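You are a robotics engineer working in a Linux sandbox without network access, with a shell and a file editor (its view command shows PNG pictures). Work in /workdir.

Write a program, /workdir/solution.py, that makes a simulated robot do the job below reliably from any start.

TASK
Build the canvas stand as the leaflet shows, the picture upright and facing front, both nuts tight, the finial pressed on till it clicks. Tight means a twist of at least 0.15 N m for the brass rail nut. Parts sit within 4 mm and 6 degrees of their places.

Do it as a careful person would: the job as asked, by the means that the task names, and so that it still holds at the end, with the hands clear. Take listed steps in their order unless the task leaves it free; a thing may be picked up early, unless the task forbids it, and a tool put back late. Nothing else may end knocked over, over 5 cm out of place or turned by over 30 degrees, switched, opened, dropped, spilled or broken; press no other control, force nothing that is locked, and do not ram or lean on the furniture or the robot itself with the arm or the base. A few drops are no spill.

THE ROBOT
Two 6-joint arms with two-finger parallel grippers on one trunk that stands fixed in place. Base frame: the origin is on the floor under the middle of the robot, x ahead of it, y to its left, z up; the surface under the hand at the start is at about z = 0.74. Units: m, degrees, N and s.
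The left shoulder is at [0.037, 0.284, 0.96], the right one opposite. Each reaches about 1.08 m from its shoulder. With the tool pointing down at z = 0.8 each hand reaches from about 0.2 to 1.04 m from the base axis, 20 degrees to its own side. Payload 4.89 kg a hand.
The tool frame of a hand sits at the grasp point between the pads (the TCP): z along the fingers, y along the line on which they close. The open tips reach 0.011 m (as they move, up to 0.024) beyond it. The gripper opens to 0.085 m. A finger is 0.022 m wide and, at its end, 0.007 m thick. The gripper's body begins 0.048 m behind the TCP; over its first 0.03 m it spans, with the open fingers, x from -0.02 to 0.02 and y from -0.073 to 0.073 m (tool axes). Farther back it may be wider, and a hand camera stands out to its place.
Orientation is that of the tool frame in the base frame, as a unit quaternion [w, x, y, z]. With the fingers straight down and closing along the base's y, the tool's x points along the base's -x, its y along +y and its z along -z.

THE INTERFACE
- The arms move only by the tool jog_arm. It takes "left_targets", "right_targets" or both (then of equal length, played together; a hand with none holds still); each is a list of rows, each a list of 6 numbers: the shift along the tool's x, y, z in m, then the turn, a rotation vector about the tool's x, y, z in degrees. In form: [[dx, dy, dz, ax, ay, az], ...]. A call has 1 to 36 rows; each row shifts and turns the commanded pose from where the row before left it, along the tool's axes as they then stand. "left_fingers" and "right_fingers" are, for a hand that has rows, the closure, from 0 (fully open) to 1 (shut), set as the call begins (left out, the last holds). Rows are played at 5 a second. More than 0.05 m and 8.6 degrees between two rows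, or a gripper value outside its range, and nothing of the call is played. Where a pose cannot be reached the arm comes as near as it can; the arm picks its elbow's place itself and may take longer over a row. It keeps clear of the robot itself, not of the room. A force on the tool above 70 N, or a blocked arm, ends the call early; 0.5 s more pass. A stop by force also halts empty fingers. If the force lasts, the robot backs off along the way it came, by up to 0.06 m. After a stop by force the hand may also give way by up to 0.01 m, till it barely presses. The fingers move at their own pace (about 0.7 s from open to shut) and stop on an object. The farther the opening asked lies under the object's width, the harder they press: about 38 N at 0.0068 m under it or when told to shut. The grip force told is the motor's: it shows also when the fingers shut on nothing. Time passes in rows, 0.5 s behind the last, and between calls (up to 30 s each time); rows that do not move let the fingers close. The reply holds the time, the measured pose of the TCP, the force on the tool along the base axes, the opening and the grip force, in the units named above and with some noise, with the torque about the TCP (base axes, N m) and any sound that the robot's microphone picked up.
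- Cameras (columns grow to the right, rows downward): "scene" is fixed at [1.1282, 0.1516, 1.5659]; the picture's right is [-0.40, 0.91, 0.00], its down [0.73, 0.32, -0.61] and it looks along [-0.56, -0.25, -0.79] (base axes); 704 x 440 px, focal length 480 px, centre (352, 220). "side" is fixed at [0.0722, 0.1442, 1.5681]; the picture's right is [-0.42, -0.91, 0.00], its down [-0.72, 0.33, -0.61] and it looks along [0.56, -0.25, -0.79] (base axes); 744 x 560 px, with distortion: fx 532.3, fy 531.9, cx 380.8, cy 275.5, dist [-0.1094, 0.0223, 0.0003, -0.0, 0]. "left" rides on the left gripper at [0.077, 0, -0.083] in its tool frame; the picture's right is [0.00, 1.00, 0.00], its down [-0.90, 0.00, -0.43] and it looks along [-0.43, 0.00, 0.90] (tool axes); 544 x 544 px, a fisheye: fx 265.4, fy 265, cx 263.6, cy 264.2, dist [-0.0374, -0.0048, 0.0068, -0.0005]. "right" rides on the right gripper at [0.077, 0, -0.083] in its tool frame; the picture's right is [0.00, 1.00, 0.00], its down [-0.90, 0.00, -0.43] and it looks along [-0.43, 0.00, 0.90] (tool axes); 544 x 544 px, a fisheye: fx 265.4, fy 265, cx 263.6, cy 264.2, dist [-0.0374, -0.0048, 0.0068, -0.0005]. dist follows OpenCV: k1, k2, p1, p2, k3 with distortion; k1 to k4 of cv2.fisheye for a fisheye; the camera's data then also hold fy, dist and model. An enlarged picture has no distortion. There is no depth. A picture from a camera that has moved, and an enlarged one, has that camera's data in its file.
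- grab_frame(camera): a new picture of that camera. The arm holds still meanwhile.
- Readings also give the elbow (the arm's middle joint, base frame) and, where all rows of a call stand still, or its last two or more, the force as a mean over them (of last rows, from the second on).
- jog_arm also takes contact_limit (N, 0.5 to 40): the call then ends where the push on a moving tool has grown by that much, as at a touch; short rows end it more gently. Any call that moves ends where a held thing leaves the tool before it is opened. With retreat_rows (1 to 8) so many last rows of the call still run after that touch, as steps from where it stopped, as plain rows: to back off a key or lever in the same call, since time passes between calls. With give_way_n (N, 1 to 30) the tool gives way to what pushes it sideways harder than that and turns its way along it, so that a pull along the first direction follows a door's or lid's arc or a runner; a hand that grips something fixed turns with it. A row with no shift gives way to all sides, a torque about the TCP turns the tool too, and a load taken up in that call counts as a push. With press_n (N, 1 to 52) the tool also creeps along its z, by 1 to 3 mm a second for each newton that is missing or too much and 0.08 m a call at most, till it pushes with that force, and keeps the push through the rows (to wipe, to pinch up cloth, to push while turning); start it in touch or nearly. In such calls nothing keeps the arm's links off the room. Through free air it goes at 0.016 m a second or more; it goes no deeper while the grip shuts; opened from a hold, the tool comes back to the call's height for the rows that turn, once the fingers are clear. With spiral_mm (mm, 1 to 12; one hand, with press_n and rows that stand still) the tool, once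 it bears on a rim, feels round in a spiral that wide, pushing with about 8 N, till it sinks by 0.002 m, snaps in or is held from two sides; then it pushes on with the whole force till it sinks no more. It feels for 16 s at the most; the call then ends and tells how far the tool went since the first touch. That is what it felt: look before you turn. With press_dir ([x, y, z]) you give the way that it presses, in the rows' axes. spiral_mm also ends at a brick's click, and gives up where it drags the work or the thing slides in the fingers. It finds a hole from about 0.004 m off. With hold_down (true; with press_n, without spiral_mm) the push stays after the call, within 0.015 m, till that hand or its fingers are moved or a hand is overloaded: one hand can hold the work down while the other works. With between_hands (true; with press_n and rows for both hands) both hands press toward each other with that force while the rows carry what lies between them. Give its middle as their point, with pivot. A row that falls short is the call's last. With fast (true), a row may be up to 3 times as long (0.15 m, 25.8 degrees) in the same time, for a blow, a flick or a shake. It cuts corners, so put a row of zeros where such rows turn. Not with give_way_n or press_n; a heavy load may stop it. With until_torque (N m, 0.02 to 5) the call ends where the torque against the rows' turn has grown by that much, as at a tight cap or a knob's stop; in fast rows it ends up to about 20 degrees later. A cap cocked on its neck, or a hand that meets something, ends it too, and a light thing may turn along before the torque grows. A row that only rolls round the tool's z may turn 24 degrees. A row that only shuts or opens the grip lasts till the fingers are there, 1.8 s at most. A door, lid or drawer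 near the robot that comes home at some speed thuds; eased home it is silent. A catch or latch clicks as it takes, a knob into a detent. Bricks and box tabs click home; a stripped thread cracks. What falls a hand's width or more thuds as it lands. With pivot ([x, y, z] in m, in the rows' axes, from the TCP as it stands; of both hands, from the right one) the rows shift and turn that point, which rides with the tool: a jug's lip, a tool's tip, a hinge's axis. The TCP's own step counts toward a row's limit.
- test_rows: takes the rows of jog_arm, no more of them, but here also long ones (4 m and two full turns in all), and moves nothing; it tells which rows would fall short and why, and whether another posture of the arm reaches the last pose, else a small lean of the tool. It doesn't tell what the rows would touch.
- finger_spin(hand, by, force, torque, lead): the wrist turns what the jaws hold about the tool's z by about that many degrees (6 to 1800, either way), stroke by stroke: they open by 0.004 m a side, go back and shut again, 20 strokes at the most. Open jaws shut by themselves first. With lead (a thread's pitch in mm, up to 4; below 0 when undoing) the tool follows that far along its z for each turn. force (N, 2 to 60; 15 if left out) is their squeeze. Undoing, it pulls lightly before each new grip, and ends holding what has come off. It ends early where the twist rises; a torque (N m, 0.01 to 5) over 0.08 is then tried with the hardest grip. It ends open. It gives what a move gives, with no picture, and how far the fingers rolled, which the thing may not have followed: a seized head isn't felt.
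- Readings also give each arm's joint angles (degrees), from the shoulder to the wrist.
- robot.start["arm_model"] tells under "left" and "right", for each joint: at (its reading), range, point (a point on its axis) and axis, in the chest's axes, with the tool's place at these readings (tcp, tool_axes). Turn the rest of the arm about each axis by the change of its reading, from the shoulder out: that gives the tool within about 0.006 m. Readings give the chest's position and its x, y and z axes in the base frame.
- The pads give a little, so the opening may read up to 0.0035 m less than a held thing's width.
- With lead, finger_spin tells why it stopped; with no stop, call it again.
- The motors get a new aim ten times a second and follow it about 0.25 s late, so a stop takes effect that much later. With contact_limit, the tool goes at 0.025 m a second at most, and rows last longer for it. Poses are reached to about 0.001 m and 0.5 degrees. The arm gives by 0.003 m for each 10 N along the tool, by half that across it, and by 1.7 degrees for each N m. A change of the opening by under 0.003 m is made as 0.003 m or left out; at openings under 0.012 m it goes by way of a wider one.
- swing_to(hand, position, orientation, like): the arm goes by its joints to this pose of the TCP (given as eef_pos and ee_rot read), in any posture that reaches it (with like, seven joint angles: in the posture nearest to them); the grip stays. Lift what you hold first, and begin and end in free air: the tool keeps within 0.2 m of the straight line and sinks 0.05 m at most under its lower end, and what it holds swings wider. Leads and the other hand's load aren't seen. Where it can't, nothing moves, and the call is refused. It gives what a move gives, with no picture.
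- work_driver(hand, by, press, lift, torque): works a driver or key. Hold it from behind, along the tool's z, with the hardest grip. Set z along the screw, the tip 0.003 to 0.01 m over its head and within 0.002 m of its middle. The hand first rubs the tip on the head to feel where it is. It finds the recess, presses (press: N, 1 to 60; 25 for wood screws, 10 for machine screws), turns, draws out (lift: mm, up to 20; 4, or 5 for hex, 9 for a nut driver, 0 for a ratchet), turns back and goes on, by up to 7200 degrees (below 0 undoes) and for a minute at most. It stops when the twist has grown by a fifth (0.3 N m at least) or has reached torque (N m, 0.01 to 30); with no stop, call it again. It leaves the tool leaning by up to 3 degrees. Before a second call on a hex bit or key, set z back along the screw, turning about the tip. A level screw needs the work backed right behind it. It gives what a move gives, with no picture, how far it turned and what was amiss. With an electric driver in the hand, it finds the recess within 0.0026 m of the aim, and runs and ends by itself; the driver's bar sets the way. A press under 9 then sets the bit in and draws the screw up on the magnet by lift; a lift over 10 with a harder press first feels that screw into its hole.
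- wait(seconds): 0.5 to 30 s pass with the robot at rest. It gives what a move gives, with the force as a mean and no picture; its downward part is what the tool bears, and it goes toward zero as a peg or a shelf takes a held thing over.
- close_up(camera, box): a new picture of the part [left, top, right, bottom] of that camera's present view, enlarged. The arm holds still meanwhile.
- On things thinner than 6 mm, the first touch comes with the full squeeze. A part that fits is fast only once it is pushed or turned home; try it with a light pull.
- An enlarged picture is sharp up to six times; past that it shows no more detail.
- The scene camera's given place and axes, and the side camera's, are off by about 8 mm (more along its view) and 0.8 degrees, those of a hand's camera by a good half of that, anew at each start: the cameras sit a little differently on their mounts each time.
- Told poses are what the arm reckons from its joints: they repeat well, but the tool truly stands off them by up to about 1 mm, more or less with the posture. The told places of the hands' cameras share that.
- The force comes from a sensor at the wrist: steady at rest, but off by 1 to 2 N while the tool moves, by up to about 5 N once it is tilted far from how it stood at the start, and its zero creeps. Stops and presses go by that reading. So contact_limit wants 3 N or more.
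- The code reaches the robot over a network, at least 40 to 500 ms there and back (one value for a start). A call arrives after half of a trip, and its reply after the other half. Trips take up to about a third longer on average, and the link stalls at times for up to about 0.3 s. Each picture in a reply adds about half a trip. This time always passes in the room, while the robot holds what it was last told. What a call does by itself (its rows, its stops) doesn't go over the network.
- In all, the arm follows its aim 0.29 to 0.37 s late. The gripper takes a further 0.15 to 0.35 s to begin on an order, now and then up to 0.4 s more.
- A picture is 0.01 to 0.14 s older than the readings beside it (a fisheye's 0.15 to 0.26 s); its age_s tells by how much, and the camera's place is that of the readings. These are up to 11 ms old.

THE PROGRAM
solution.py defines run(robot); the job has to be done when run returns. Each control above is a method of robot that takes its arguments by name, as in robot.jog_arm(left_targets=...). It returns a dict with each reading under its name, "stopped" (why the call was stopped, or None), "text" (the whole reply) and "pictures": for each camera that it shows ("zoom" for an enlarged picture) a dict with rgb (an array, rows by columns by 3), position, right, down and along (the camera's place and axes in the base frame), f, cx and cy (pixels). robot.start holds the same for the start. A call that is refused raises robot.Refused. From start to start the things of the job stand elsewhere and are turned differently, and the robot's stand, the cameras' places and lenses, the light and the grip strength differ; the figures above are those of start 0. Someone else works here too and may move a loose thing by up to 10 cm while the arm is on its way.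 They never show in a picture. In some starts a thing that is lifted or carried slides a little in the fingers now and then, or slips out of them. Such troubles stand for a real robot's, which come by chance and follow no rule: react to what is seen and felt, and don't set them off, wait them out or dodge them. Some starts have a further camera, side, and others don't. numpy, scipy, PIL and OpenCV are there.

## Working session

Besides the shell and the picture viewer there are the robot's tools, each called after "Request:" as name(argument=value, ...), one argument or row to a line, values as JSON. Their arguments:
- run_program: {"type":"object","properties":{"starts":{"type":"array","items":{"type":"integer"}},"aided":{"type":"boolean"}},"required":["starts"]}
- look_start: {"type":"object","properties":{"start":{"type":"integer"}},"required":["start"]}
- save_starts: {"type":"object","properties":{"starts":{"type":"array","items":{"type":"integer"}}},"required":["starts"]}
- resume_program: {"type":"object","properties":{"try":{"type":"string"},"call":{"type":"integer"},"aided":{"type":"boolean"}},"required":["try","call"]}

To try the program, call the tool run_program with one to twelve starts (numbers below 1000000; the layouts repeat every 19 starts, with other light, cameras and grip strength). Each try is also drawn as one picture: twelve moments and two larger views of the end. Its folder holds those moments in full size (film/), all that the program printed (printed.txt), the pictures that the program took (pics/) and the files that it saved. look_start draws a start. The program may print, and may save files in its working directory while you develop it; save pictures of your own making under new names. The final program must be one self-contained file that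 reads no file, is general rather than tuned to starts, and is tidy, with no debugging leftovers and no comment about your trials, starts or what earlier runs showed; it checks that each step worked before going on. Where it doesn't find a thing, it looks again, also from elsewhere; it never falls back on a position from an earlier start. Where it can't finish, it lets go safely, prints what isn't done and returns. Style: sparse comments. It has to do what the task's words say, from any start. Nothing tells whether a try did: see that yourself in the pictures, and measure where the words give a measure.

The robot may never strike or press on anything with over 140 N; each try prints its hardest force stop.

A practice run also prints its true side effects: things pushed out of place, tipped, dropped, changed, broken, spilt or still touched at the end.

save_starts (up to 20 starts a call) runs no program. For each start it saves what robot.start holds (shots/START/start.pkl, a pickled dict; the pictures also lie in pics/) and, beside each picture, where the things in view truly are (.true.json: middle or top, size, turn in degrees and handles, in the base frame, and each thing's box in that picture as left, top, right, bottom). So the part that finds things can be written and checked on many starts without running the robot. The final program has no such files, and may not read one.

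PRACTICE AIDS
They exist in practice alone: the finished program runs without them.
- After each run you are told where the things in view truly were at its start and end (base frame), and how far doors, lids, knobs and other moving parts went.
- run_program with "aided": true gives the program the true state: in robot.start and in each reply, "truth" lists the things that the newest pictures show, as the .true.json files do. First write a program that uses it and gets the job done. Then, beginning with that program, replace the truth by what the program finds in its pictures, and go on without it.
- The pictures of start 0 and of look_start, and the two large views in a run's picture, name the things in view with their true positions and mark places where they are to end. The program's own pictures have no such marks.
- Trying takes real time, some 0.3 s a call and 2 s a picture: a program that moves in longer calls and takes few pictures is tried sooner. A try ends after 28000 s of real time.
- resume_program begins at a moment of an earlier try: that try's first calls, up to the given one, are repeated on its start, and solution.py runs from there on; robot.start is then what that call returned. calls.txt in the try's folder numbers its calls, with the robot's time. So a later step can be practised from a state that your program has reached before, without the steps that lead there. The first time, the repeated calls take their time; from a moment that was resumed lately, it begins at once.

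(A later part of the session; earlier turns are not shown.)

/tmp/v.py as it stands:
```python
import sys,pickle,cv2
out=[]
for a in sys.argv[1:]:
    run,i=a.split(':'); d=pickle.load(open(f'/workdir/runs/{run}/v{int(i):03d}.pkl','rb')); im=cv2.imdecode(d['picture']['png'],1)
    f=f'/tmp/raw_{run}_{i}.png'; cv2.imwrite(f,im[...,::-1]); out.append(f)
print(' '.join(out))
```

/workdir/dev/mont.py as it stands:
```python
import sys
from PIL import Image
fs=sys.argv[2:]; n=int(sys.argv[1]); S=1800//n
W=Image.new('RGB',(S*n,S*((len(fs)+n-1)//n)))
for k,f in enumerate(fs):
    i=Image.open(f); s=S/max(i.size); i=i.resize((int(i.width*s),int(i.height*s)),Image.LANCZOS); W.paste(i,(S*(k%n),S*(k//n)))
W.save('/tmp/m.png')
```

Request:
run_program(
  starts=[1029,1030,1037,1038,1039,1040,1042,1043,1044,1045,1046,1047],
)

```text
start 1029: the program ran to its end; ended at 2436 s after 606 calls; force stops 0; side effects: none; picture: runs/031_start1029/film.png
truly, at the start (base frame, m): easel foot middle [0.589, 0.021, 0.767], turned -176.0 degrees; easel upright middle [0.751, 0.046, 0.747], turned 178.0 degrees; ledge peg middle [0.71, 0.15, 0.758], turned 154.0 degrees; easel upright middle [0.795, 0.064, 0.747], turned 179.0 degrees; ledge peg middle [0.667, 0.203, 0.758], turned 127.0 degrees; canvas ledge middle [0.408, 0.055, 0.751], turned -92.0 degrees; easel top rail middle [0.933, 0.116, 0.747], turned -88.0 degrees; easel mast middle [0.852, 0.066, 0.746], turned -177.0 degrees; little sunset canvas middle [0.304, -0.008, 0.838], turned 76.0 degrees; canvas clamp middle [0.312, 0.106, 0.752], turned -102.0 degrees; blue dipper pot middle [0.29, 0.186, 0.765], turned -122.0 degrees; brass rail nut middle [0.618, 0.199, 0.747], turned 149.0 degrees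; brass rail nut middle [0.559, 0.188, 0.747], turned 71.0 degrees; mast finial middle [0.495, 0.185, 0.752], turned -155.0 degrees; leaflet middle [0.6, -0.19, 0.873], turned -180.0 degrees; leaflet middle [0.555, -0.389, 0.873], turned 0.0 degrees
truly, at the end (base frame, m): easel foot middle [0.589, 0.02, 0.767], turned -175.0 degrees; easel upright middle [0.674, -0.019, 0.865], turned -176.0 degrees; ledge peg middle [0.51, -0.016, 0.814], turned -169.0 degrees; easel upright middle [0.511, -0.033, 0.865], turned -175.0 degrees; ledge peg middle [0.673, -0.003, 0.814], turned -174.0 degrees; canvas ledge middle [0.591, -0.007, 0.833], turned -175.0 degrees; easel top rail middle [0.594, -0.043, 0.951], turned 5.0 degrees; easel mast middle [0.593, -0.035, 0.908], turned -175.0 degrees; little sunset canvas middle [0.648, 0.076, 0.807], turned 178.0 degrees; canvas clamp middle [0.302, 0.166, 0.752], turned -71.0 degrees; blue dipper pot middle [0.285, 0.211, 0.765], turned -111.0 degrees; brass rail nut middle [0.513, -0.052, 0.965], turned 154.0 degrees; brass rail nut middle [0.676, -0.038, 0.965], turned -150.0 degrees; mast finial middle [0.495, 0.185, 0.752], turned -155.0 degrees
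truly, parts that move: brown carton right bottom flap turns from 90 (shut) to 0 (open) degrees: -0 at the start, -0 to -0 on the way, -0 at the end
[1094 c380] Setback: the part left the fingers
[1738 c497] Setback: no canvas was found
[1968 c533] Setback: no canvas was found
[2165 c567] Setback: no canvas was found
[2401 c604] Setback: no canvas was found
[2401 c604] Stopped: the canvas could not be fitted. Not fitted: canvas, clamp, pot, finial.
2436.4 calls 606 cpu 1709 wall 5470

start 1030: the program ran to its end; ended at 1422 s after 540 calls; force stops 0; side effects: none; picture: runs/031_start1030/film.png
truly, at the start (base frame, m): easel foot middle [0.532, -0.162, 0.767], turned 175.0 degrees; easel upright middle [0.683, -0.13, 0.747], turned -177.0 degrees; ledge peg middle [0.74, -0.008, 0.758], turned -125.0 degrees; easel upright middle [0.734, -0.158, 0.747], turned -180.0 degrees; ledge peg middle [0.619, -0.01, 0.758], turned -42.0 degrees; canvas ledge middle [0.346, -0.141, 0.751], turned -84.0 degrees; easel top rail middle [0.88, -0.105, 0.747], turned 93.0 degrees; easel mast middle [0.798, -0.183, 0.746], turned 178.0 degrees; little sunset canvas middle [0.254, -0.322, 0.838], turned 107.0 degrees; canvas clamp middle [0.22, -0.12, 0.752], turned -84.0 degrees; blue dipper pot middle [0.237, -0.03, 0.765], turned 158.0 degrees; brass rail nut middle [0.55, -0.016, 0.747], turned -86.0 degrees; brass rail nut middle [0.5, 0.003, 0.747], turned 76.0 degrees; mast finial middle [0.432, -0.033, 0.752], turned 98.0 degrees; leaflet middle [0.55, -0.382, 0.873], turned 179.0 degrees; leaflet middle [0.505, -0.589, 0.873], turned 0.0 degrees
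truly, at the end (base frame, m): easel foot middle [0.532, -0.163, 0.767], turned 175.0 degrees; easel upright middle [0.61, -0.215, 0.865], turned 174.0 degrees; ledge peg middle [0.448, -0.186, 0.814], turned 168.0 degrees; easel upright middle [0.447, -0.202, 0.865], turned 175.0 degrees; ledge peg middle [0.612, -0.199, 0.814], turned 17.0 degrees; canvas ledge middle [0.53, -0.19, 0.833], turned 175.0 degrees; easel top rail middle [0.527, -0.225, 0.951], turned 175.0 degrees; easel mast middle [0.528, -0.217, 0.909], turned 175.0 degrees; little sunset canvas middle [0.53, -0.198, 0.927], turned 175.0 degrees; canvas clamp middle [0.527, -0.225, 1.02], turned 176.0 degrees; blue dipper pot middle [0.537, -0.107, 0.781], turned -116.0 degrees; brass rail nut middle [0.445, -0.22, 0.965], turned -43.0 degrees; brass rail nut middle [0.609, -0.234, 0.965], turned -178.0 degrees; mast finial middle [0.526, -0.245, 1.057], turned 162.0 degrees; leaflet middle [0.505, -0.589, 0.873], turned 0.0 degrees
truly, parts that move: brown carton right wall turns from 90 (shut) to 0 (open) degrees: 2 at the start, 2 to 2 on the way, 2 at the end
[1414 c538] The canvas stand is built.
1422.2 calls 540 cpu 153 wall 3268

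start 1037: the program ran to its end; ended at 1839 s after 601 calls; force stops 0; side effects: none; picture: runs/031_start1037/film.png
truly, at the start (base frame, m): easel foot middle [0.664, -0.109, 0.767], turned -178.0 degrees; easel upright middle [0.813, -0.106, 0.747], turned 179.0 degrees; ledge peg middle [0.795, 0.027, 0.758], turned 0.0 degrees; easel upright middle [0.865, -0.042, 0.747], turned 177.0 degrees; ledge peg middle [0.593, 0.009, 0.758], turned 6.0 degrees; canvas ledge middle [0.477, -0.114, 0.751], turned -85.0 degrees; easel top rail middle [0.986, -0.017, 0.747], turned 91.0 degrees; easel mast middle [0.926, -0.168, 0.746], turned -176.0 degrees; little sunset canvas middle [0.36, -0.174, 0.838], turned 102.0 degrees; canvas clamp middle [0.375, -0.031, 0.752], turned 113.0 degrees; blue dipper pot middle [0.388, 0.048, 0.765], turned -86.0 degrees; brass rail nut middle [0.635, 0.047, 0.747], turned 120.0 degrees; brass rail nut middle [0.55, 0.038, 0.747], turned -97.0 degrees; mast finial middle [0.499, 0.051, 0.752], turned -137.0 degrees; leaflet middle [0.65, -0.34, 0.873], turned -180.0 degrees; leaflet middle [0.605, -0.539, 0.873], turned 0.0 degrees
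truly, at the end (base frame, m): easel foot middle [0.664, -0.111, 0.767], turned -178.0 degrees; easel upright middle [0.747, -0.154, 0.865], turned -180.0 degrees; ledge peg middle [0.746, -0.137, 0.814], turned -1.0 degrees; easel upright middle [0.584, -0.159, 0.865], turned -179.0 degrees; ledge peg middle [0.583, -0.142, 0.814], turned 3.0 degrees; canvas ledge middle [0.665, -0.138, 0.833], turned -178.0 degrees; easel top rail middle [0.665, -0.173, 0.951], turned -178.0 degrees; easel mast middle [0.665, -0.165, 0.909], turned -178.0 degrees; little sunset canvas middle [0.666, -0.146, 0.928], turned -178.0 degrees; canvas clamp middle [0.666, -0.173, 1.019], turned -178.0 degrees; blue dipper pot middle [0.662, -0.055, 0.781], turned 98.0 degrees; brass rail nut middle [0.584, -0.177, 0.965], turned 145.0 degrees; brass rail nut middle [0.747, -0.172, 0.965], turned 52.0 degrees; mast finial middle [0.666, -0.193, 1.057], turned 162.0 degrees; leaflet middle [0.605, -0.539, 0.873], turned 0.0 degrees
truly, parts that move: brown carton right bottom flap turns from 90 (shut) to 0 (open) degrees: -0 at the start, -0 to -0 on the way, -0 at the end; brown carton right wall turns from 90 (shut) to 0 (open) degrees: 2 at the start, 2 to 2 on the way, 2 at the end
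[332 c125] Setback: the fingers did not get the peg
[565 c229] Setback: the part left the fingers
[1829 c599] The canvas stand is built.
1838.4 calls 601 cpu 331 wall 3944

start 1038: the program ran to its end; ended at 1397 s after 490 calls; force stops 0; side effects: none; picture: runs/031_start1038/film.png
truly, at the start (base frame, m): easel foot middle [0.556, -0.085, 0.767], turned -178.0 degrees; easel upright middle [0.705, -0.036, 0.747], turned 176.0 degrees; ledge peg middle [0.518, 0.086, 0.758], turned -85.0 degrees; easel upright middle [0.748, -0.052, 0.747], turned 180.0 degrees; ledge peg middle [0.656, 0.042, 0.758], turned 108.0 degrees; canvas ledge middle [0.356, -0.075, 0.751], turned -91.0 degrees; easel top rail middle [0.868, -0.215, 0.747], turned 90.0 degrees; easel mast middle [0.802, -0.05, 0.746], turned -177.0 degrees; little sunset canvas middle [0.274, -0.231, 0.838], turned 90.0 degrees; canvas clamp middle [0.255, 0.002, 0.752], turned -171.0 degrees; blue dipper pot middle [0.259, 0.09, 0.765], turned 122.0 degrees; brass rail nut middle [0.568, 0.065, 0.747], turned -135.0 degrees; brass rail nut middle [0.472, 0.075, 0.747], turned 101.0 degrees; mast finial middle [0.411, 0.082, 0.752], turned -4.0 degrees; leaflet middle [0.55, -0.291, 0.873], turned -180.0 degrees; leaflet middle [0.505, -0.489, 0.873], turned 0.0 degrees
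truly, at the end (base frame, m): easel foot middle [0.556, -0.086, 0.767], turned -177.0 degrees; easel upright middle [0.639, -0.129, 0.865], turned -178.0 degrees; ledge peg middle [0.475, -0.12, 0.814], turned 159.0 degrees; easel upright middle [0.476, -0.136, 0.865], turned -178.0 degrees; ledge peg middle [0.639, -0.112, 0.814], turned -154.0 degrees; canvas ledge middle [0.557, -0.114, 0.833], turned -177.0 degrees; easel top rail middle [0.558, -0.15, 0.951], turned -178.0 degrees; easel mast middle [0.558, -0.141, 0.908], turned -177.0 degrees; little sunset canvas middle [0.556, -0.122, 0.927], turned -177.0 degrees; canvas clamp middle [0.558, -0.149, 1.019], turned -177.0 degrees; blue dipper pot middle [0.553, -0.03, 0.781], turned -145.0 degrees; brass rail nut middle [0.477, -0.155, 0.965], turned -16.0 degrees; brass rail nut middle [0.64, -0.148, 0.965], turned -108.0 degrees; mast finial middle [0.559, -0.17, 1.057], turned 171.0 degrees; leaflet middle [0.505, -0.489, 0.873], turned 0.0 degrees
[1391 c489] The canvas stand is built.
1396.5 calls 490 cpu 131 wall 3179

start 1039: the program ran to its end; ended at 1380 s after 534 calls; force stops 0; side effects: none; picture: runs/031_start1039/film.png
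truly, at the start (base frame, m): easel foot middle [0.653, 0.001, 0.767], turned -179.0 degrees; easel upright middle [0.809, 0.041, 0.747], turned 178.0 degrees; ledge peg middle [0.939, 0.153, 0.758], turned -149.0 degrees; easel upright middle [0.85, -0.005, 0.747], turned -180.0 degrees; ledge peg middle [0.514, 0.012, 0.758], turned -106.0 degrees; canvas ledge middle [0.455, -0.01, 0.751], turned -90.0 degrees; easel top rail middle [0.962, 0.003, 0.747], turned -102.0 degrees; easel mast middle [0.891, -0.017, 0.746], turned -180.0 degrees; little sunset canvas middle [0.356, -0.083, 0.838], turned 83.0 degrees; canvas clamp middle [0.504, 0.149, 0.752], turned 80.0 degrees; blue dipper pot middle [0.365, 0.079, 0.765], turned -26.0 degrees; brass rail nut middle [0.691, 0.128, 0.747], turned 109.0 degrees; brass rail nut middle [0.611, 0.157, 0.747], turned 88.0 degrees; mast finial middle [0.431, 0.126, 0.752], turned -86.0 degrees; leaflet middle [0.65, -0.241, 0.873], turned -180.0 degrees; leaflet middle [0.605, -0.439, 0.873], turned 0.0 degrees
truly, at the end (base frame, m): easel foot middle [0.652, -0.001, 0.767], turned -179.0 degrees; easel upright middle [0.735, -0.045, 0.865], turned -180.0 degrees; ledge peg middle [0.734, -0.029, 0.814], turned 174.0 degrees; easel upright middle [0.571, -0.048, 0.865], turned -180.0 degrees; ledge peg middle [0.571, -0.032, 0.814], turned 23.0 degrees; canvas ledge middle [0.652, -0.028, 0.833], turned -179.0 degrees; easel top rail middle [0.653, -0.063, 0.951], turned 1.0 degrees; easel mast middle [0.653, -0.055, 0.909], turned -179.0 degrees; little sunset canvas middle [0.652, -0.036, 0.927], turned -179.0 degrees; canvas clamp middle [0.653, -0.062, 1.02], turned -178.0 degrees; blue dipper pot middle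 [0.65, 0.055, 0.781], turned 155.0 degrees; brass rail nut middle [0.572, -0.066, 0.965], turned -86.0 degrees; brass rail nut middle [0.735, -0.063, 0.965], turned -119.0 degrees; mast finial middle [0.653, -0.082, 1.057], turned 13.0 degrees
truly, parts that move: brown carton right bottom flap turns from 90 (shut) to 0 (open) degrees: -0 at the start, -0 to -0 on the way, -0 at the end
[1022 c337] Setback: the mast is not where it was
[1371 c532] The canvas stand is built.
1379.9 calls 534 cpu 179 wall 3202

start 1040: the program ran to its end; ended at 1602 s after 548 calls; force stops 0; side effects: none; picture: runs/031_start1040/film.png
truly, at the start (base frame, m): easel foot middle [0.629, -0.012, 0.767], turned 3.0 degrees; easel upright middle [0.812, -0.005, 0.747], turned -180.0 degrees; ledge peg middle [0.761, 0.109, 0.758], turned -131.0 degrees; easel upright middle [0.852, -0.022, 0.747], turned -177.0 degrees; ledge peg middle [0.578, 0.132, 0.758], turned -75.0 degrees; canvas ledge middle [0.469, -0.015, 0.751], turned -90.0 degrees; easel top rail middle [0.979, 0.042, 0.747], turned -82.0 degrees; easel mast middle [0.9, -0.04, 0.746], turned 179.0 degrees; little sunset canvas middle [0.373, -0.11, 0.838], turned 91.0 degrees; canvas clamp middle [0.372, 0.047, 0.752], turned -120.0 degrees; blue dipper pot middle [0.344, 0.147, 0.765], turned -138.0 degrees; brass rail nut middle [0.691, 0.135, 0.747], turned 81.0 degrees; brass rail nut middle [0.62, 0.139, 0.747], turned 98.0 degrees; mast finial middle [0.486, 0.136, 0.752], turned 1.0 degrees; leaflet middle [0.65, -0.241, 0.873], turned -180.0 degrees; slotted canvas block middle [0.373, -0.11, 0.756], turned -89.0 degrees
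truly, at the end (base frame, m): easel foot middle [0.629, -0.01, 0.767], turned 3.0 degrees; easel upright middle [0.545, 0.032, 0.865], turned 2.0 degrees; ledge peg middle [0.546, 0.015, 0.814], turned -156.0 degrees; easel upright middle [0.709, 0.04, 0.865], turned -178.0 degrees; ledge peg middle [0.71, 0.023, 0.814], turned -4.0 degrees; canvas ledge middle [0.628, 0.017, 0.833], turned 3.0 degrees; easel top rail middle [0.626, 0.052, 0.951], turned 3.0 degrees; easel mast middle [0.627, 0.044, 0.909], turned 3.0 degrees; little sunset canvas middle [0.627, 0.025, 0.927], turned 3.0 degrees; canvas clamp middle [0.626, 0.052, 1.02], turned 2.0 degrees; blue dipper pot middle [0.632, -0.066, 0.781], turned -136.0 degrees; brass rail nut middle [0.708, 0.058, 0.965], turned -43.0 degrees; brass rail nut middle [0.544, 0.05, 0.965], turned 154.0 degrees; mast finial middle [0.625, 0.072, 1.057], turned 13.0 degrees
truly, parts that move: brown carton back wall turns from 90 (shut) to 0 (open) degrees: 178 at the start, 178 to 178 on the way, 178 at the end
[615 c254] Setback: the rail is not where it was
[1593 c546] The canvas stand is built.
1601.9 calls 548 cpu 221 wall 3498

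start 1042: the program ran to its end; ended at 1363 s after 527 calls; force stops 0; side effects: none; picture: runs/031_start1042/film.png
truly, at the start (base frame, m): easel foot middle [0.626, -0.125, 0.767], turned -175.0 degrees; easel upright middle [0.773, -0.056, 0.747], turned 178.0 degrees; ledge peg middle [0.87, 0.043, 0.758], turned 14.0 degrees; easel upright middle [0.844, -0.105, 0.747], turned -169.0 degrees; ledge peg middle [0.55, 0.011, 0.758], turned -110.0 degrees; canvas ledge middle [0.455, -0.11, 0.751], turned -90.0 degrees; easel top rail middle [0.976, -0.118, 0.747], turned -80.0 degrees; easel mast middle [0.909, -0.18, 0.746], turned 179.0 degrees; little sunset canvas middle [0.369, -0.282, 0.838], turned 70.0 degrees; canvas clamp middle [0.35, -0.13, 0.752], turned -174.0 degrees; blue dipper pot middle [0.374, -0.027, 0.765], turned 167.0 degrees; brass rail nut middle [0.684, 0.033, 0.747], turned -86.0 degrees; brass rail nut middle [0.597, 0.014, 0.747], turned 104.0 degrees; mast finial middle [0.467, 0.029, 0.752], turned -71.0 degrees; leaflet middle [0.65, -0.341, 0.873], turned -180.0 degrees; leaflet middle [0.605, -0.539, 0.873], turned 0.0 degrees
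truly, at the end (base frame, m): easel foot middle [0.626, -0.127, 0.767], turned -176.0 degrees; easel upright middle [0.711, -0.167, 0.865], turned -176.0 degrees; ledge peg middle [0.71, -0.15, 0.814], turned 2.0 degrees; easel upright middle [0.548, -0.179, 0.865], turned -176.0 degrees; ledge peg middle [0.547, -0.162, 0.814], turned -178.0 degrees; canvas ledge middle [0.628, -0.154, 0.833], turned -176.0 degrees; easel top rail middle [0.631, -0.19, 0.951], turned 4.0 degrees; easel mast middle [0.63, -0.182, 0.908], turned -176.0 degrees; little sunset canvas middle [0.629, -0.162, 0.928], turned -176.0 degrees; canvas clamp middle [0.631, -0.19, 1.019], turned -176.0 degrees; blue dipper pot middle [0.622, -0.071, 0.781], turned -9.0 degrees; brass rail nut middle [0.713, -0.186, 0.965], turned 3.0 degrees; brass rail nut middle [0.549, -0.198, 0.965], turned -171.0 degrees; mast finial middle [0.633, -0.21, 1.057], turned 114.0 degrees; leaflet middle [0.605, -0.539, 0.873], turned 0.0 degrees
[1353 c525] The canvas stand is built.
1362.5 calls 527 cpu 147 wall 3172

start 1043: the program ran to its end; ended at 1944 s after 735 calls; force stops 0; side effects: none; picture: runs/031_start1043/film.png
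truly, at the start (base frame, m): easel foot middle [0.609, -0.083, 0.767], turned -4.0 degrees; easel upright middle [0.763, -0.039, 0.747], turned -178.0 degrees; ledge peg middle [0.662, 0.084, 0.758], turned -70.0 degrees; easel upright middle [0.8, -0.055, 0.747], turned -180.0 degrees; ledge peg middle [0.808, 0.103, 0.758], turned 12.0 degrees; canvas ledge middle [0.429, -0.071, 0.751], turned -96.0 degrees; easel top rail middle [0.9, -0.019, 0.747], turned 95.0 degrees; easel mast middle [0.85, -0.054, 0.746], turned 180.0 degrees; little sunset canvas middle [0.315, -0.173, 0.838], turned 90.0 degrees; canvas clamp middle [0.283, 0.072, 0.752], turned 109.0 degrees; blue dipper pot middle [0.425, 0.084, 0.765], turned 104.0 degrees; brass rail nut middle [0.62, 0.053, 0.747], turned -74.0 degrees; brass rail nut middle [0.537, 0.097, 0.747], turned -12.0 degrees; mast finial middle [0.518, 0.045, 0.752], turned 91.0 degrees; leaflet middle [0.6, -0.291, 0.873], turned -180.0 degrees; slotted canvas block middle [0.315, -0.173, 0.756], turned -90.0 degrees
truly, at the end (base frame, m): easel foot middle [0.609, -0.082, 0.767], turned -4.0 degrees; easel upright middle [0.53, -0.031, 0.865], turned -4.0 degrees; ledge peg middle [0.529, -0.047, 0.814], turned 177.0 degrees; easel upright middle [0.694, -0.041, 0.865], turned 176.0 degrees; ledge peg middle [0.692, -0.058, 0.814], turned 153.0 degrees; canvas ledge middle [0.611, -0.055, 0.833], turned -4.0 degrees; easel top rail middle [0.613, -0.019, 0.951], turned 176.0 degrees; easel mast middle [0.612, -0.027, 0.909], turned 176.0 degrees; little sunset canvas middle [0.611, -0.047, 0.927], turned -3.0 degrees; canvas clamp middle [0.613, -0.019, 1.019], turned -3.0 degrees; blue dipper pot middle [0.605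, -0.137, 0.781], turned 108.0 degrees; brass rail nut middle [0.695, -0.023, 0.965], turned -144.0 degrees; brass rail nut middle [0.531, -0.012, 0.965], turned 15.0 degrees; mast finial middle [0.614, 0.001, 1.057], turned 16.0 degrees; leaflet middle [0.555, -0.489, 0.873], turned 0.0 degrees
truly, parts that move: brown carton right bottom flap turns from 90 (shut) to 0 (open) degrees: -0 at the start, -0 to -0 on the way, -0 at the end
[235 c95] Setback: the part left the fingers
[395 c167] Setback: the peg is not where it was
[526 c217] Setback: the part left the fingers
[1932 c733] The canvas stand is built.
1943.5 calls 735 cpu 339 wall 4018

start 1044: the program ran to its end; ended at 1767 s after 623 calls; force stops 0; side effects: none; picture: runs/031_start1044/film.png
truly, at the start (base frame, m): easel foot middle [0.663, -0.015, 0.767], turned -178.0 degrees; easel upright middle [0.8, -0.005, 0.747], turned -180.0 degrees; ledge peg middle [0.789, 0.149, 0.758], turned -112.0 degrees; easel upright middle [0.859, 0.009, 0.747], turned 180.0 degrees; ledge peg middle [0.51, -0.025, 0.758], turned 106.0 degrees; canvas ledge middle [0.455, -0.01, 0.751], turned -90.0 degrees; easel top rail middle [0.978, 0.041, 0.747], turned -97.0 degrees; easel mast middle [0.907, 0.003, 0.746], turned 176.0 degrees; little sunset canvas middle [0.366, -0.107, 0.838], turned 78.0 degrees; canvas clamp middle [0.362, 0.016, 0.752], turned 156.0 degrees; blue dipper pot middle [0.341, 0.131, 0.765], turned -165.0 degrees; brass rail nut middle [0.652, 0.138, 0.747], turned 142.0 degrees; brass rail nut middle [0.591, 0.137, 0.747], turned 97.0 degrees; mast finial middle [0.462, 0.126, 0.752], turned -154.0 degrees; leaflet middle [0.65, -0.241, 0.873],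 turned -180.0 degrees; slotted canvas block middle [0.366, -0.107, 0.756], turned -102.0 degrees
truly, at the end (base frame, m): easel foot middle [0.663, -0.017, 0.767], turned -177.0 degrees; easel upright middle [0.747, -0.059, 0.865], turned -177.0 degrees; ledge peg middle [0.746, -0.042, 0.814], turned 159.0 degrees; easel upright middle [0.584, -0.067, 0.865], turned -177.0 degrees; ledge peg middle [0.583, -0.049, 0.814], turned -176.0 degrees; canvas ledge middle [0.664, -0.044, 0.833], turned -177.0 degrees; easel top rail middle [0.665, -0.08, 0.951], turned 3.0 degrees; easel mast middle [0.665, -0.071, 0.908], turned -177.0 degrees; little sunset canvas middle [0.663, -0.053, 0.927], turned -177.0 degrees; canvas clamp middle [0.666, -0.08, 1.019], turned -177.0 degrees; blue dipper pot middle [0.66, 0.039, 0.781], turned 17.0 degrees; brass rail nut middle [0.747, -0.078, 0.965], turned 108.0 degrees; brass rail nut middle [0.585, -0.086, 0.965], turned -13.0 degrees; mast finial middle [0.667, -0.1, 1.057], turned -58.0 degrees
[450 c189] Setback: the ledge is not where it was
[723 c300] Setback: the part left the fingers
[822 c334] Setback: the part left the fingers
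[1539 c519] Setback: the part left the fingers
[1757 c621] The canvas stand is built.
1766.4 calls 623 cpu 229 wall 3719

start 1045: the program ran to its end; ended at 1407 s after 542 calls; force stops 0; side effects: none; picture: runs/031_start1045/film.png
truly, at the start (base frame, m): easel foot middle [0.593, -0.185, 0.767], turned -178.0 degrees; easel upright middle [0.741, -0.134, 0.747], turned 175.0 degrees; ledge peg middle [0.665, -0.021, 0.758], turned 99.0 degrees; easel upright middle [0.794, -0.172, 0.747], turned -176.0 degrees; ledge peg middle [0.49, 0.024, 0.758], turned 22.0 degrees; canvas ledge middle [0.405, -0.16, 0.751], turned -90.0 degrees; easel top rail middle [0.915, -0.096, 0.747], turned 84.0 degrees; easel mast middle [0.839, -0.168, 0.746], turned 180.0 degrees; little sunset canvas middle [0.31, -0.187, 0.838], turned 65.0 degrees; canvas clamp middle [0.299, -0.039, 0.752], turned -119.0 degrees; blue dipper pot middle [0.404, -0.01, 0.765], turned -62.0 degrees; brass rail nut middle [0.626, -0.018, 0.747], turned -102.0 degrees; brass rail nut middle [0.55, -0.034, 0.747], turned 113.0 degrees; mast finial middle [0.47, -0.05, 0.752], turned -63.0 degrees; leaflet middle [0.6, -0.391, 0.873], turned -180.0 degrees; leaflet middle [0.555, -0.589, 0.873], turned 0.0 degrees
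truly, at the end (base frame, m): easel foot middle [0.593, -0.186, 0.767], turned -178.0 degrees; easel upright middle [0.677, -0.229, 0.865], turned -178.0 degrees; ledge peg middle [0.513, -0.219, 0.814], turned -180.0 degrees; easel upright middle [0.514, -0.236, 0.865], turned -178.0 degrees; ledge peg middle [0.676, -0.212, 0.814], turned -177.0 degrees; canvas ledge middle [0.595, -0.213, 0.833], turned -178.0 degrees; easel top rail middle [0.596, -0.249, 0.951], turned -178.0 degrees; easel mast middle [0.595, -0.241, 0.908], turned -178.0 degrees; little sunset canvas middle [0.596, -0.221, 0.927], turned -178.0 degrees; canvas clamp middle [0.596, -0.249, 1.019], turned -178.0 degrees; blue dipper pot middle [0.591, -0.13, 0.781], turned 118.0 degrees; brass rail nut middle [0.678, -0.248, 0.965], turned 8.0 degrees; brass rail nut middle [0.514, -0.254, 0.965], turned -85.0 degrees; mast finial middle [0.596, -0.269, 1.057], turned 63.0 degrees; leaflet middle [0.555, -0.589, 0.873], turned 0.0 degrees
truly, parts that move: brown carton right wall turns from 90 (shut) to 0 (open) degrees: 2 at the start, 2 to 2 on the way, 2 at the end
[144 c47] Setback: the part left the fingers
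[1398 c540] The canvas stand is built.
1406.6 calls 542 cpu 161 wall 3286

start 1046: the program ran to its end; ended at 1590 s after 601 calls; force stops 0; side effects: none; picture: runs/031_start1046/film.png
truly, at the start (base frame, m): easel foot middle [0.653, -0.158, 0.767], turned 175.0 degrees; easel upright middle [0.8, -0.155, 0.747], turned -180.0 degrees; ledge peg middle [0.497, 0.01, 0.758], turned 74.0 degrees; easel upright middle [0.847, -0.143, 0.747], turned 178.0 degrees; ledge peg middle [0.384, -0.059, 0.758], turned -115.0 degrees; canvas ledge middle [0.482, -0.165, 0.751], turned -96.0 degrees; easel top rail middle [0.983, -0.246, 0.747], turned 81.0 degrees; easel mast middle [0.914, -0.173, 0.746], turned -178.0 degrees; little sunset canvas middle [0.363, -0.256, 0.838], turned 90.0 degrees; canvas clamp middle [0.388, -0.13, 0.752], turned 106.0 degrees; blue dipper pot middle [0.325, 0.007, 0.765], turned -80.0 degrees; brass rail nut middle [0.683, -0.018, 0.747], turned -39.0 degrees; brass rail nut middle [0.598, -0.02, 0.747], turned 72.0 degrees; mast finial middle [0.542, -0.025, 0.752], turned 90.0 degrees; leaflet middle [0.65, -0.391, 0.873], turned -180.0 degrees; leaflet middle [0.605, -0.589, 0.873], turned 0.0 degrees
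truly, at the end (base frame, m): easel foot middle [0.652, -0.159, 0.767], turned 175.0 degrees; easel upright middle [0.566, -0.197, 0.865], turned 174.0 degrees; ledge peg middle [0.732, -0.195, 0.814], turned -29.0 degrees; easel upright middle [0.73, -0.212, 0.865], turned 174.0 degrees; ledge peg middle [0.568, -0.18, 0.814], turned 152.0 degrees; canvas ledge middle [0.65, -0.186, 0.833], turned 175.0 degrees; easel top rail middle [0.647, -0.221, 0.951], turned -5.0 degrees; easel mast middle [0.648, -0.213, 0.909], turned 175.0 degrees; little sunset canvas middle [0.648, -0.194, 0.927], turned 175.0 degrees; canvas clamp middle [0.648, -0.221, 1.02], turned 175.0 degrees; blue dipper pot middle [0.658, -0.103, 0.781], turned 5.0 degrees; brass rail nut middle [0.565, -0.215, 0.965], turned -62.0 degrees; brass rail nut middle [0.729, -0.229, 0.965], turned 48.0 degrees; mast finial middle [0.646, -0.24, 1.057], turned 18.0 degrees; leaflet middle [0.605, -0.589, 0.873], turned 0.0 degrees
truly, parts that move: brown carton right top flap turns from 90 (shut) to 0 (open) degrees: -0 at the start, -0 to -0 on the way, -0 at the end
[531 c240] Setback: the part left the fingers
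[1581 c599] The canvas stand is built.
1589.8 calls 601 cpu 201 wall 3609

start 1047: the program ran to its end; ended at 1308 s after 513 calls; force stops 0; side effects: none; picture: runs/031_start1047/film.png
truly, at the start (base frame, m): easel foot middle [0.542, -0.127, 0.767], turned 179.0 degrees; easel upright middle [0.698, -0.057, 0.747], turned 174.0 degrees; ledge peg middle [0.644, 0.005, 0.758], turned -26.0 degrees; easel upright middle [0.75, -0.105, 0.747], turned -180.0 degrees; ledge peg middle [0.849, -0.248, 0.758], turned 70.0 degrees; canvas ledge middle [0.348, -0.049, 0.751], turned -93.0 degrees; easel top rail middle [0.876, -0.051, 0.747], turned 91.0 degrees; easel mast middle [0.795, -0.096, 0.746], turned -178.0 degrees; little sunset canvas middle [0.251, -0.232, 0.838], turned 119.0 degrees; canvas clamp middle [0.267, -0.041, 0.752], turned -98.0 degrees; blue dipper pot middle [0.246, 0.033, 0.765], turned -103.0 degrees; brass rail nut middle [0.58, 0.002, 0.747], turned 66.0 degrees; brass rail nut middle [0.52, 0.02, 0.747], turned -164.0 degrees; mast finial middle [0.441, 0.017, 0.752], turned 40.0 degrees; leaflet middle [0.55, -0.34, 0.873], turned -180.0 degrees; leaflet middle [0.505, -0.539, 0.873], turned 0.0 degrees
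truly, at the end (base frame, m): easel foot middle [0.542, -0.129, 0.767], turned 179.0 degrees; easel upright middle [0.623, -0.176, 0.865], turned 179.0 degrees; ledge peg middle [0.623, -0.159, 0.814], turned -3.0 degrees; easel upright middle [0.459, -0.173, 0.865], turned 179.0 degrees; ledge peg middle [0.46, -0.156, 0.814], turned -3.0 degrees; canvas ledge middle [0.542, -0.156, 0.833], turned 179.0 degrees; easel top rail middle [0.541, -0.192, 0.951], turned 179.0 degrees; easel mast middle [0.541, -0.183, 0.908], turned 179.0 degrees; little sunset canvas middle [0.542, -0.164, 0.927], turned 179.0 degrees; canvas clamp middle [0.541, -0.191, 1.019], turned 179.0 degrees; blue dipper pot middle [0.543, -0.072, 0.781], turned 0.0 degrees; brass rail nut middle [0.459, -0.192, 0.965], turned 114.0 degrees; brass rail nut middle [0.623, -0.195, 0.965], turned -159.0 degrees; mast finial middle [0.541, -0.211, 1.057], turned 151.0 degrees; leaflet middle [0.505, -0.539, 0.873], turned 0.0 degrees
truly, parts that move: brown carton right bottom flap turns from 90 (shut) to 0 (open) degrees: -0 at the start, -0 to -0 on the way, -0 at the end
[1300 c511] The canvas stand is built.
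1308.3 calls 513 cpu 205 wall 3272
```

```bash
cd /workdir; grep -v "^ *[0-9.]* c[0-9]*        " runs/031_start1029/log.txt | grep -B26 -A50 -m1 "left the fingers" | grep -v "route\|travel \|vantage" | cut -c1-250
```

```text
1062.8 c368 refit 178 views [136] canvas(0.92 0.89 118) by [-0.4 -0.8  0.6 -0.1 -0.1 -0. ] 0.0s
1062.8 c368 sight  0.1s
1065.9 c369    jog_arm l 10 d [ 1.  -0.6 42.6] {'contact_limit': 8} -> [292.6 -53.1 958.1] F [ 0.6 -0.1  0. ] M [-0.01, 0.06, 0.03] w 23.9/0 
1065.9 c370 view 137 left f 572.5 eye [ 272.9 -132.6 1048.6] faint 2.3 cam-tcp [0.1 0.3 0.2]
1065.9 c370 refit 179 views [137] canvas(0.90 0.86 99) by [-0.2  0.1 -0.4 -0.   0.   0. ] 0.0s
1065.9 c370 sight  0.1s
1068.6 c371    jog_arm l 8 d [ 0.2  0.3 28.9] {'contact_limit': 5} -> [292.3 -53.2 928.5] F [0.7 0.2 0.1] M [-0.04, 0.08, 0.03] w 23.9/0 
1070.1 c372    jog_arm l 1 d [0 0 0] {'left_fingers': 0.8947368421052632} -> [292.3 -53.2 928.6] F [0.6 0.  0. ] M [-0.02, 0.07, 0.03] w 16.0/37 
1070.1 c372 grasp  0.2s
1071.9 c373    jog_arm l 5 d [  0.1  -0.  -55. ]  -> [292.3 -53.5 983.7] F [ 0.7  0.  -0.8] M [-0.06, 0.06, 0.02] w 16.0/37 
1080.5 c374    jog_arm l 36 d [-132.7  -46.4  -22.6]  -> [ 350.2   42.9 1003.4] F [ 1.4  1.4 -0.8] M [-0.22, 0.14, 0.06] w 16.0/37 
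1084.5 c375    jog_arm l 16 d [282.6  72.6 -62.2]  -> [ 637.1  -17.1 1051.3] F [0.5 3.  0.7] M [0.43, 0.27, 0.13] w 16.0/37 
1090.8 c376    jog_arm r 23 d [438.  397.9  20. ]  -> [ 409.5  -27.1 1036.1] F [-1.8 -0.4 -1.3] M [0.09, -0.32, 0.02] w 85.3/0 
1091.9 c377    jog_arm l 1 d [-0.6  0.9 -0.3]  -> [ 637.4  -17.8 1051. ] F [0.7 3.1 0.1] M [0.38, 0.1, 0.11] w 16.0/37 
1091.9 c378 view 138 left f 387.9 eye [ 719.   -29.4 1140.3] faint 2.3 cam-tcp [-0.9 -0.4  0. ]
1091.9 c379 view 139 right f 896.0 eye [ 309.7    1.8 1047.1] faint 3.1 cam-tcp [ 0.9  0.4 -0.1]
1091.9 c379 fit 180 views [138, 139] canvas(0.62 1.00 69) 0.0s
1091.9 c379 refit 181 views [138, 139] canvas(0.62 0.39 70) by [-1.2  0.1  2.4  0.1  1.2  0.2] 0.1s
1091.9 c379 fit 182 views [138, 139] canvas(0.56 1.00 63) foot(0.85 0.76 276) upright(0.64 1.00 14) upright(0.81 1.00 44) peg(0.00 0.00 0) peg(0.00 0.00 0) ledge(0.58 0.30 129) rail(0.85 0.82 66) nut(0.87 1.00 52) nut(0.00 1.00 0) mast(0.72 1.00 33) 
1091.9 c379 measure True seat->part [ -3.12 -20.91  27.74   0.25   0.99  -0.12] slid [-0.8 -0.3 -0.4  0.2 -0.9 -0.9] foot [588.9  18.7   0.1] 0.5s
1094.6 c380    jog_arm l 6 d [-0.2 21.6  8.5] {'contact_limit': 7} -> [ 637.8  -38.3 1039.1] F [0.9 0.8 0.2] M [-0.12, 0.07, 0.07] w 7.6/0 stopped in row 6 (left hand): the held thing left the tool; the commanded pose is now the measured one
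1094.6 c380 !! approach Slipped the part left the fingers
1094.6 c380 PRINT Setback: the part left the fingers
1094.6 c380 unload  0.0s
1096.0 c381    jog_arm l 1 d [0 0 0] {'left_fingers': 0.7192982456140351} -> [ 637.9  -38.5 1038.9] F [0.7 1.  0.2] M [-0.15, 0.06, 0.06] w 23.5/0 
1097.9 c382    jog_arm l 5 d [ -0.  -0. -60.]  -> [ 639.1  -49.6 1097.8] F [ 0.5  0.8 -0.5] M [-0.11, 0.04, 0.05] w 23.5/0 
1103.7 c383    jog_arm l 18 d [  89.9 -162.6   55.7]  -> [ 611.2  102.6 1030.3] F [-1.3 -2.2 -1.3] M [0.09, -0.1, 0.1] w 23.5/0 
1103.7 c384 view 140 left f 603.3 eye [ 630.9  222.8 1038.8] faint 2.2 cam-tcp [ 0.2 -0.5  0.2]
1103.7 c384 refit 183 views [140] canvas(0.44 0.09 24) by [ 0. -0.  0. -0.  0. -0.] 0.2s
1108.4 c385    jog_arm r 9 d [-107.8   53.    42. ]  -> [ 533.5  -53.1 1065.3] F [-1.6 -0.4 -1. ] M [0.06, -0.26, -0.02] w 85.3/0 
1108.4 c386 view 141 right f 612.6 eye [ 471.4   -4.7 1132.8] faint 3.1 cam-tcp [0.2 0.1 0.1]
1108.4 c386 refit 184 views [141] canvas(0.25 0.07 35) by [ 0. -0.  0. -0.  0. -0.] 0.2s
1108.4 c386 find_on_seat canvas False seat->part [-0.01  4.92 21.25  1.26  0.07 -0.44] holds False 3.4s
1115.2 c387    jog_arm r 16 d [-387.3 -317.1 -172.7]  -> [ 528.6 -585.3 1245.1] F [-0.9  0.7 -0.4] M [-0.11, -0.13, 0.0] w 85.3/0 
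1117.9 c388    jog_arm l 9 d [-49.7 -19.   44.1]  -> [ 569.4   44.3 1018.9] F [-0.4 -1.1 -0.4] M [0.15, -0.06, 0.02] w 23.5/0 
1117.9 c389 view 142 left f 342.8 eye [ 620.2  134.4 1083.7] faint 2.6 cam-tcp [-0.1 -0.2  0.1]
1123.3 c390    jog_arm l 11 d [-97.   57.6 -57.1]  -> [ 528.2  -42.5 1090.3] F [ 1.4  0.4 -0.1] M [-0.07, 0.18, 0.03] w 23.5/0 
1123.3 c391 view 143 left f 457.7 eye [ 594.1  -16.  1189.9] faint 2.8 cam-tcp [-0.1  0.3 -0.3]
1123.3 c391 locate canvas [142, 143] (0.32 0.16 62) [645.8  69.4 847.9] [0.95, -0.27, -0.14] [-0.1  0.4  0.9] 3.9s
1130.8 c392    jog_arm l 10 d [160.3  10.8  37.7]  -> [ 693.8    8.  1087.5] F [ 1.4 -0.9 -1.1] M [0.12, 0.07, 0.11] w 23.5/0 
1130.8 c393 view 144 left f 553.2 eye [ 738.1   24.6 1200.7] faint 2.2 cam-tcp [ 0.2  0.2 -0.4]
1134.1 c394    jog_arm l 6 d [-70.8 -54.6 -41.4]  -> [ 600.9   31.6 1108.8] F [ 1.5 -0.5 -0.2] M [0.09, 0.16, 0.04] w 23.5/0 
1134.1 c395 view 145 left f 535.1 eye [ 664.3   55.4 1209.9] faint 2.3 cam-tcp [-0.2 -0.1  0.5]
1138.5 c396    jog_arm l 7 d [-130.9  -55.6  -20.3]  -> [ 456.1   28.7 1110.6] F [ 0.7 -0.1 -0.5] M [0.03, 0.07, 0.03] w 23.5/0 
1138.5 c397 view 146 left f 516.7 eye [ 517.7   65.6 1209.6] faint 3.1 cam-tcp [ 0.2  0.  -0.1]
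1142.7 c398    jog_arm l 7 d [-135.8  -73.2  -14.8]  -> [ 301.7   23.  1110.8] F [ 1.4 -0.3 -0.5] M [0.06, 0.17, 0.02] w 23.5/0 
```

View /workdir/runs/031_start1029/film.png

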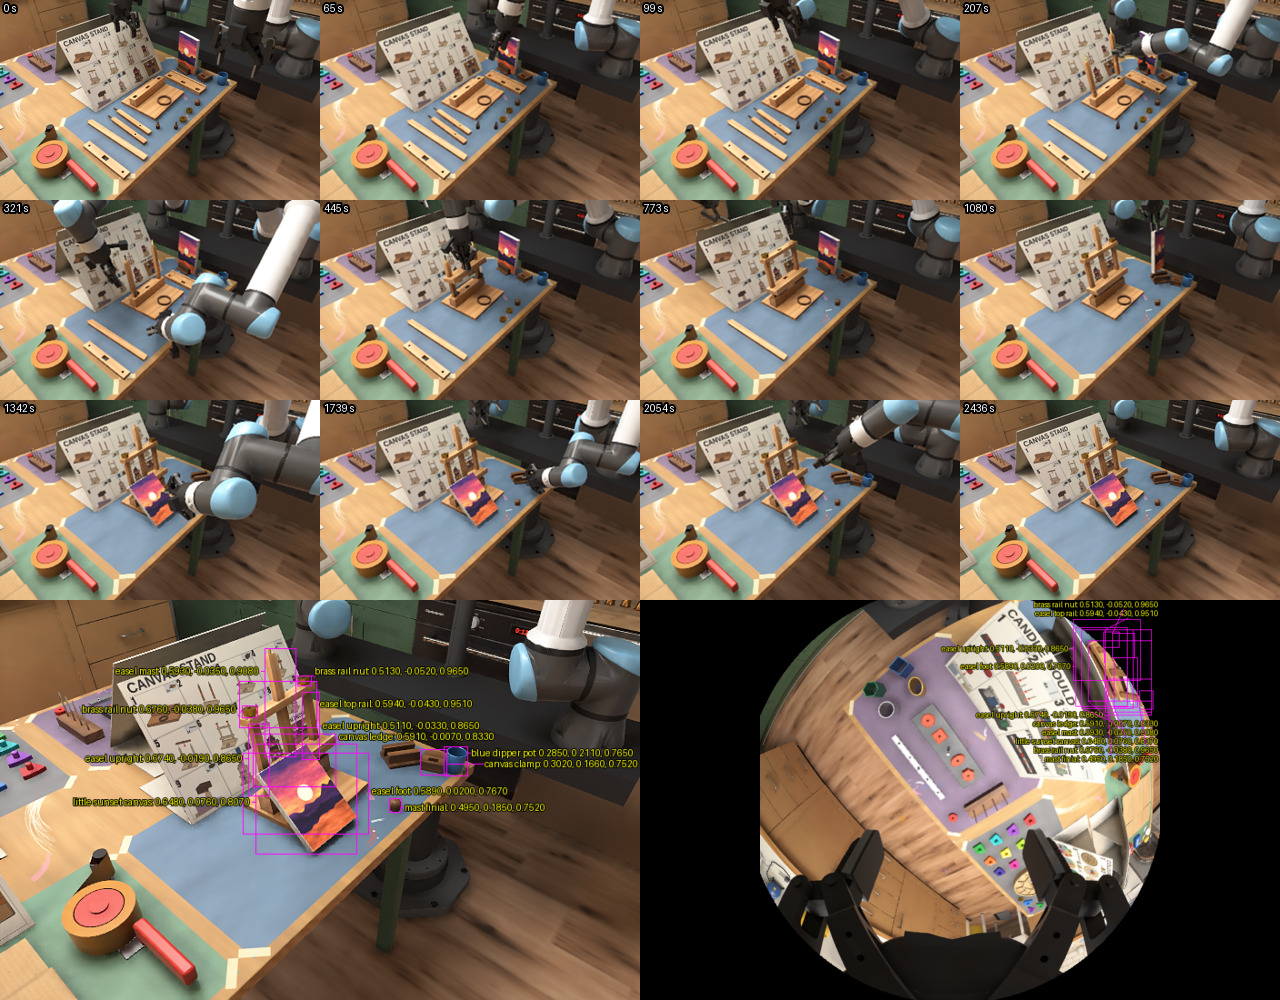

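```bash
cd /workdir; ls runs/031_start1029/film; python3 dev/mont.py 2 $(ls runs/031_start1029/film/* | sed -n '7p;8p;9p') $(python3 /tmp/v.py 031_start1029:136 031_start1029:146 031_start1029:147 | tail -1) | tail -1; grep -v "^ *[0-9.]* c[0-9]*        " runs/031_start1029/log.txt | grep -B45 -m1 "left the fingers" | head -22 | cut -c1-230; grep "c37[34] " runs/031_start1029/log.txt | cut -c1-200
```

```text
00_0s.png
01_65s.png
02_99s.png
03_207s.png
04_321s.png
05_445s.png
06_773s.png
07_1080s.png
08_1342s.png
09_1739s.png
10_2054s.png
11_2436s.png
1039.7 c361 route left 1 legs 0.0s
1046.2 c362    jog_arm l 20 d [ 105.5  475.9 -526.3]  -> [ 530.7  583.2 1246.5] F [ 0.9 -0.2  0. ] M [0.03, 0.1, 0.02] w 30.0/0 
1046.2 c362 travel left 0.0s
1046.2 c362 route right 2 legs 0.1s
1050.5 c363    jog_arm r 17 d [-92.4 193.2 296.7]  -> [ 428.7   -3.1 1018.1] F [-0.5  1.2  0.7] M [-0.18, -0.13, 0.12] w 85.3/0 
1050.5 c363 travel right 0.1s
1050.5 c364 view 135 right f 780.5 eye [ 484.7  -74.8 1068.2] faint 3.1 cam-tcp [-0.2  0.  -0.5]
1050.5 c364 refit 177 views [135] canvas(0.93 0.92 119) by [ 0.1  0.4 -0.5  0.   0.2  0.1] 0.0s
1050.5 c364 picture 135 (np.True_, np.True_)
1050.5 c364 orient  0.2s
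1050.5 c364 plan canvas left cost 1.5 w 16 at [-46.    0.  181.4] z [-0.  0. -1.] cam [-0.2 -1.  -0. ] skew 0 stop False 0.1s
1052.3 c365    jog_arm l 1 d [0 0 0] {'left_fingers': 0.7192982456140351} -> [ 530.9  583.  1246.5] F [0.9 0.4 0.2] M [-0.08, 0.11, 0.03] w 23.9/0 
1052.3 c365 route right 2 legs 0.0s
1057.8 c366    jog_arm r 23 d [ 303.  -406.2 -341. ]  -> [ 530.6 -584.8 1242.9] F [-0.7  0.1 -0.3] M [-0.03, -0.09, 0.02] w 85.3/0 
1057.8 c366 travel right 0.0s
1057.8 c366 route left 1 legs 0.0s
1062.8 c367    jog_arm l 21 d [ 578.5 -151.6  246.7]  -> [293.  -52.5 999.2] F [ 0.5  0.3 -0.7] M [-0.02, 0.04, 0.02] w 23.9/0 
1062.8 c367 travel left 0.0s
1062.8 c368 view 136 left f 698.2 eye [ 272.9 -132.3 1090.4] faint 2.2 cam-tcp [ 0.1  1.1 -0.8]
1062.8 c368 refit 178 views [136] canvas(0.92 0.89 118) by [-0.4 -0.8  0.6 -0.1 -0.1 -0. ] 0.0s
1062.8 c368 sight  0.1s
1065.9 c369    jog_arm l 10 d [ 1.  -0.6 42.6] {'contact_limit': 8} -> [292.6 -53.1 958.1] F [ 0.6 -0.1  0. ] M [-0.01, 0.06, 0.03] w 23.9/0 
1071.9 c373    jog_arm l 5 d [  0.1  -0.  -55. ]  -> [292.3 -53.5 983.7] F [ 0.7  0.  -0.8] M [-0.06, 0.06, 0.02] w 16.0/37 
1071.9 c373 route left 6 legs 0.3s
1080.5 c374    jog_arm l 36 d [-132.7  -46.4  -22.6]  -> [ 350.2   42.9 1003.4] F [ 1.4  1.4 -0.8] M [-0.22, 0.14, 0.06] w 16.0/37 
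```

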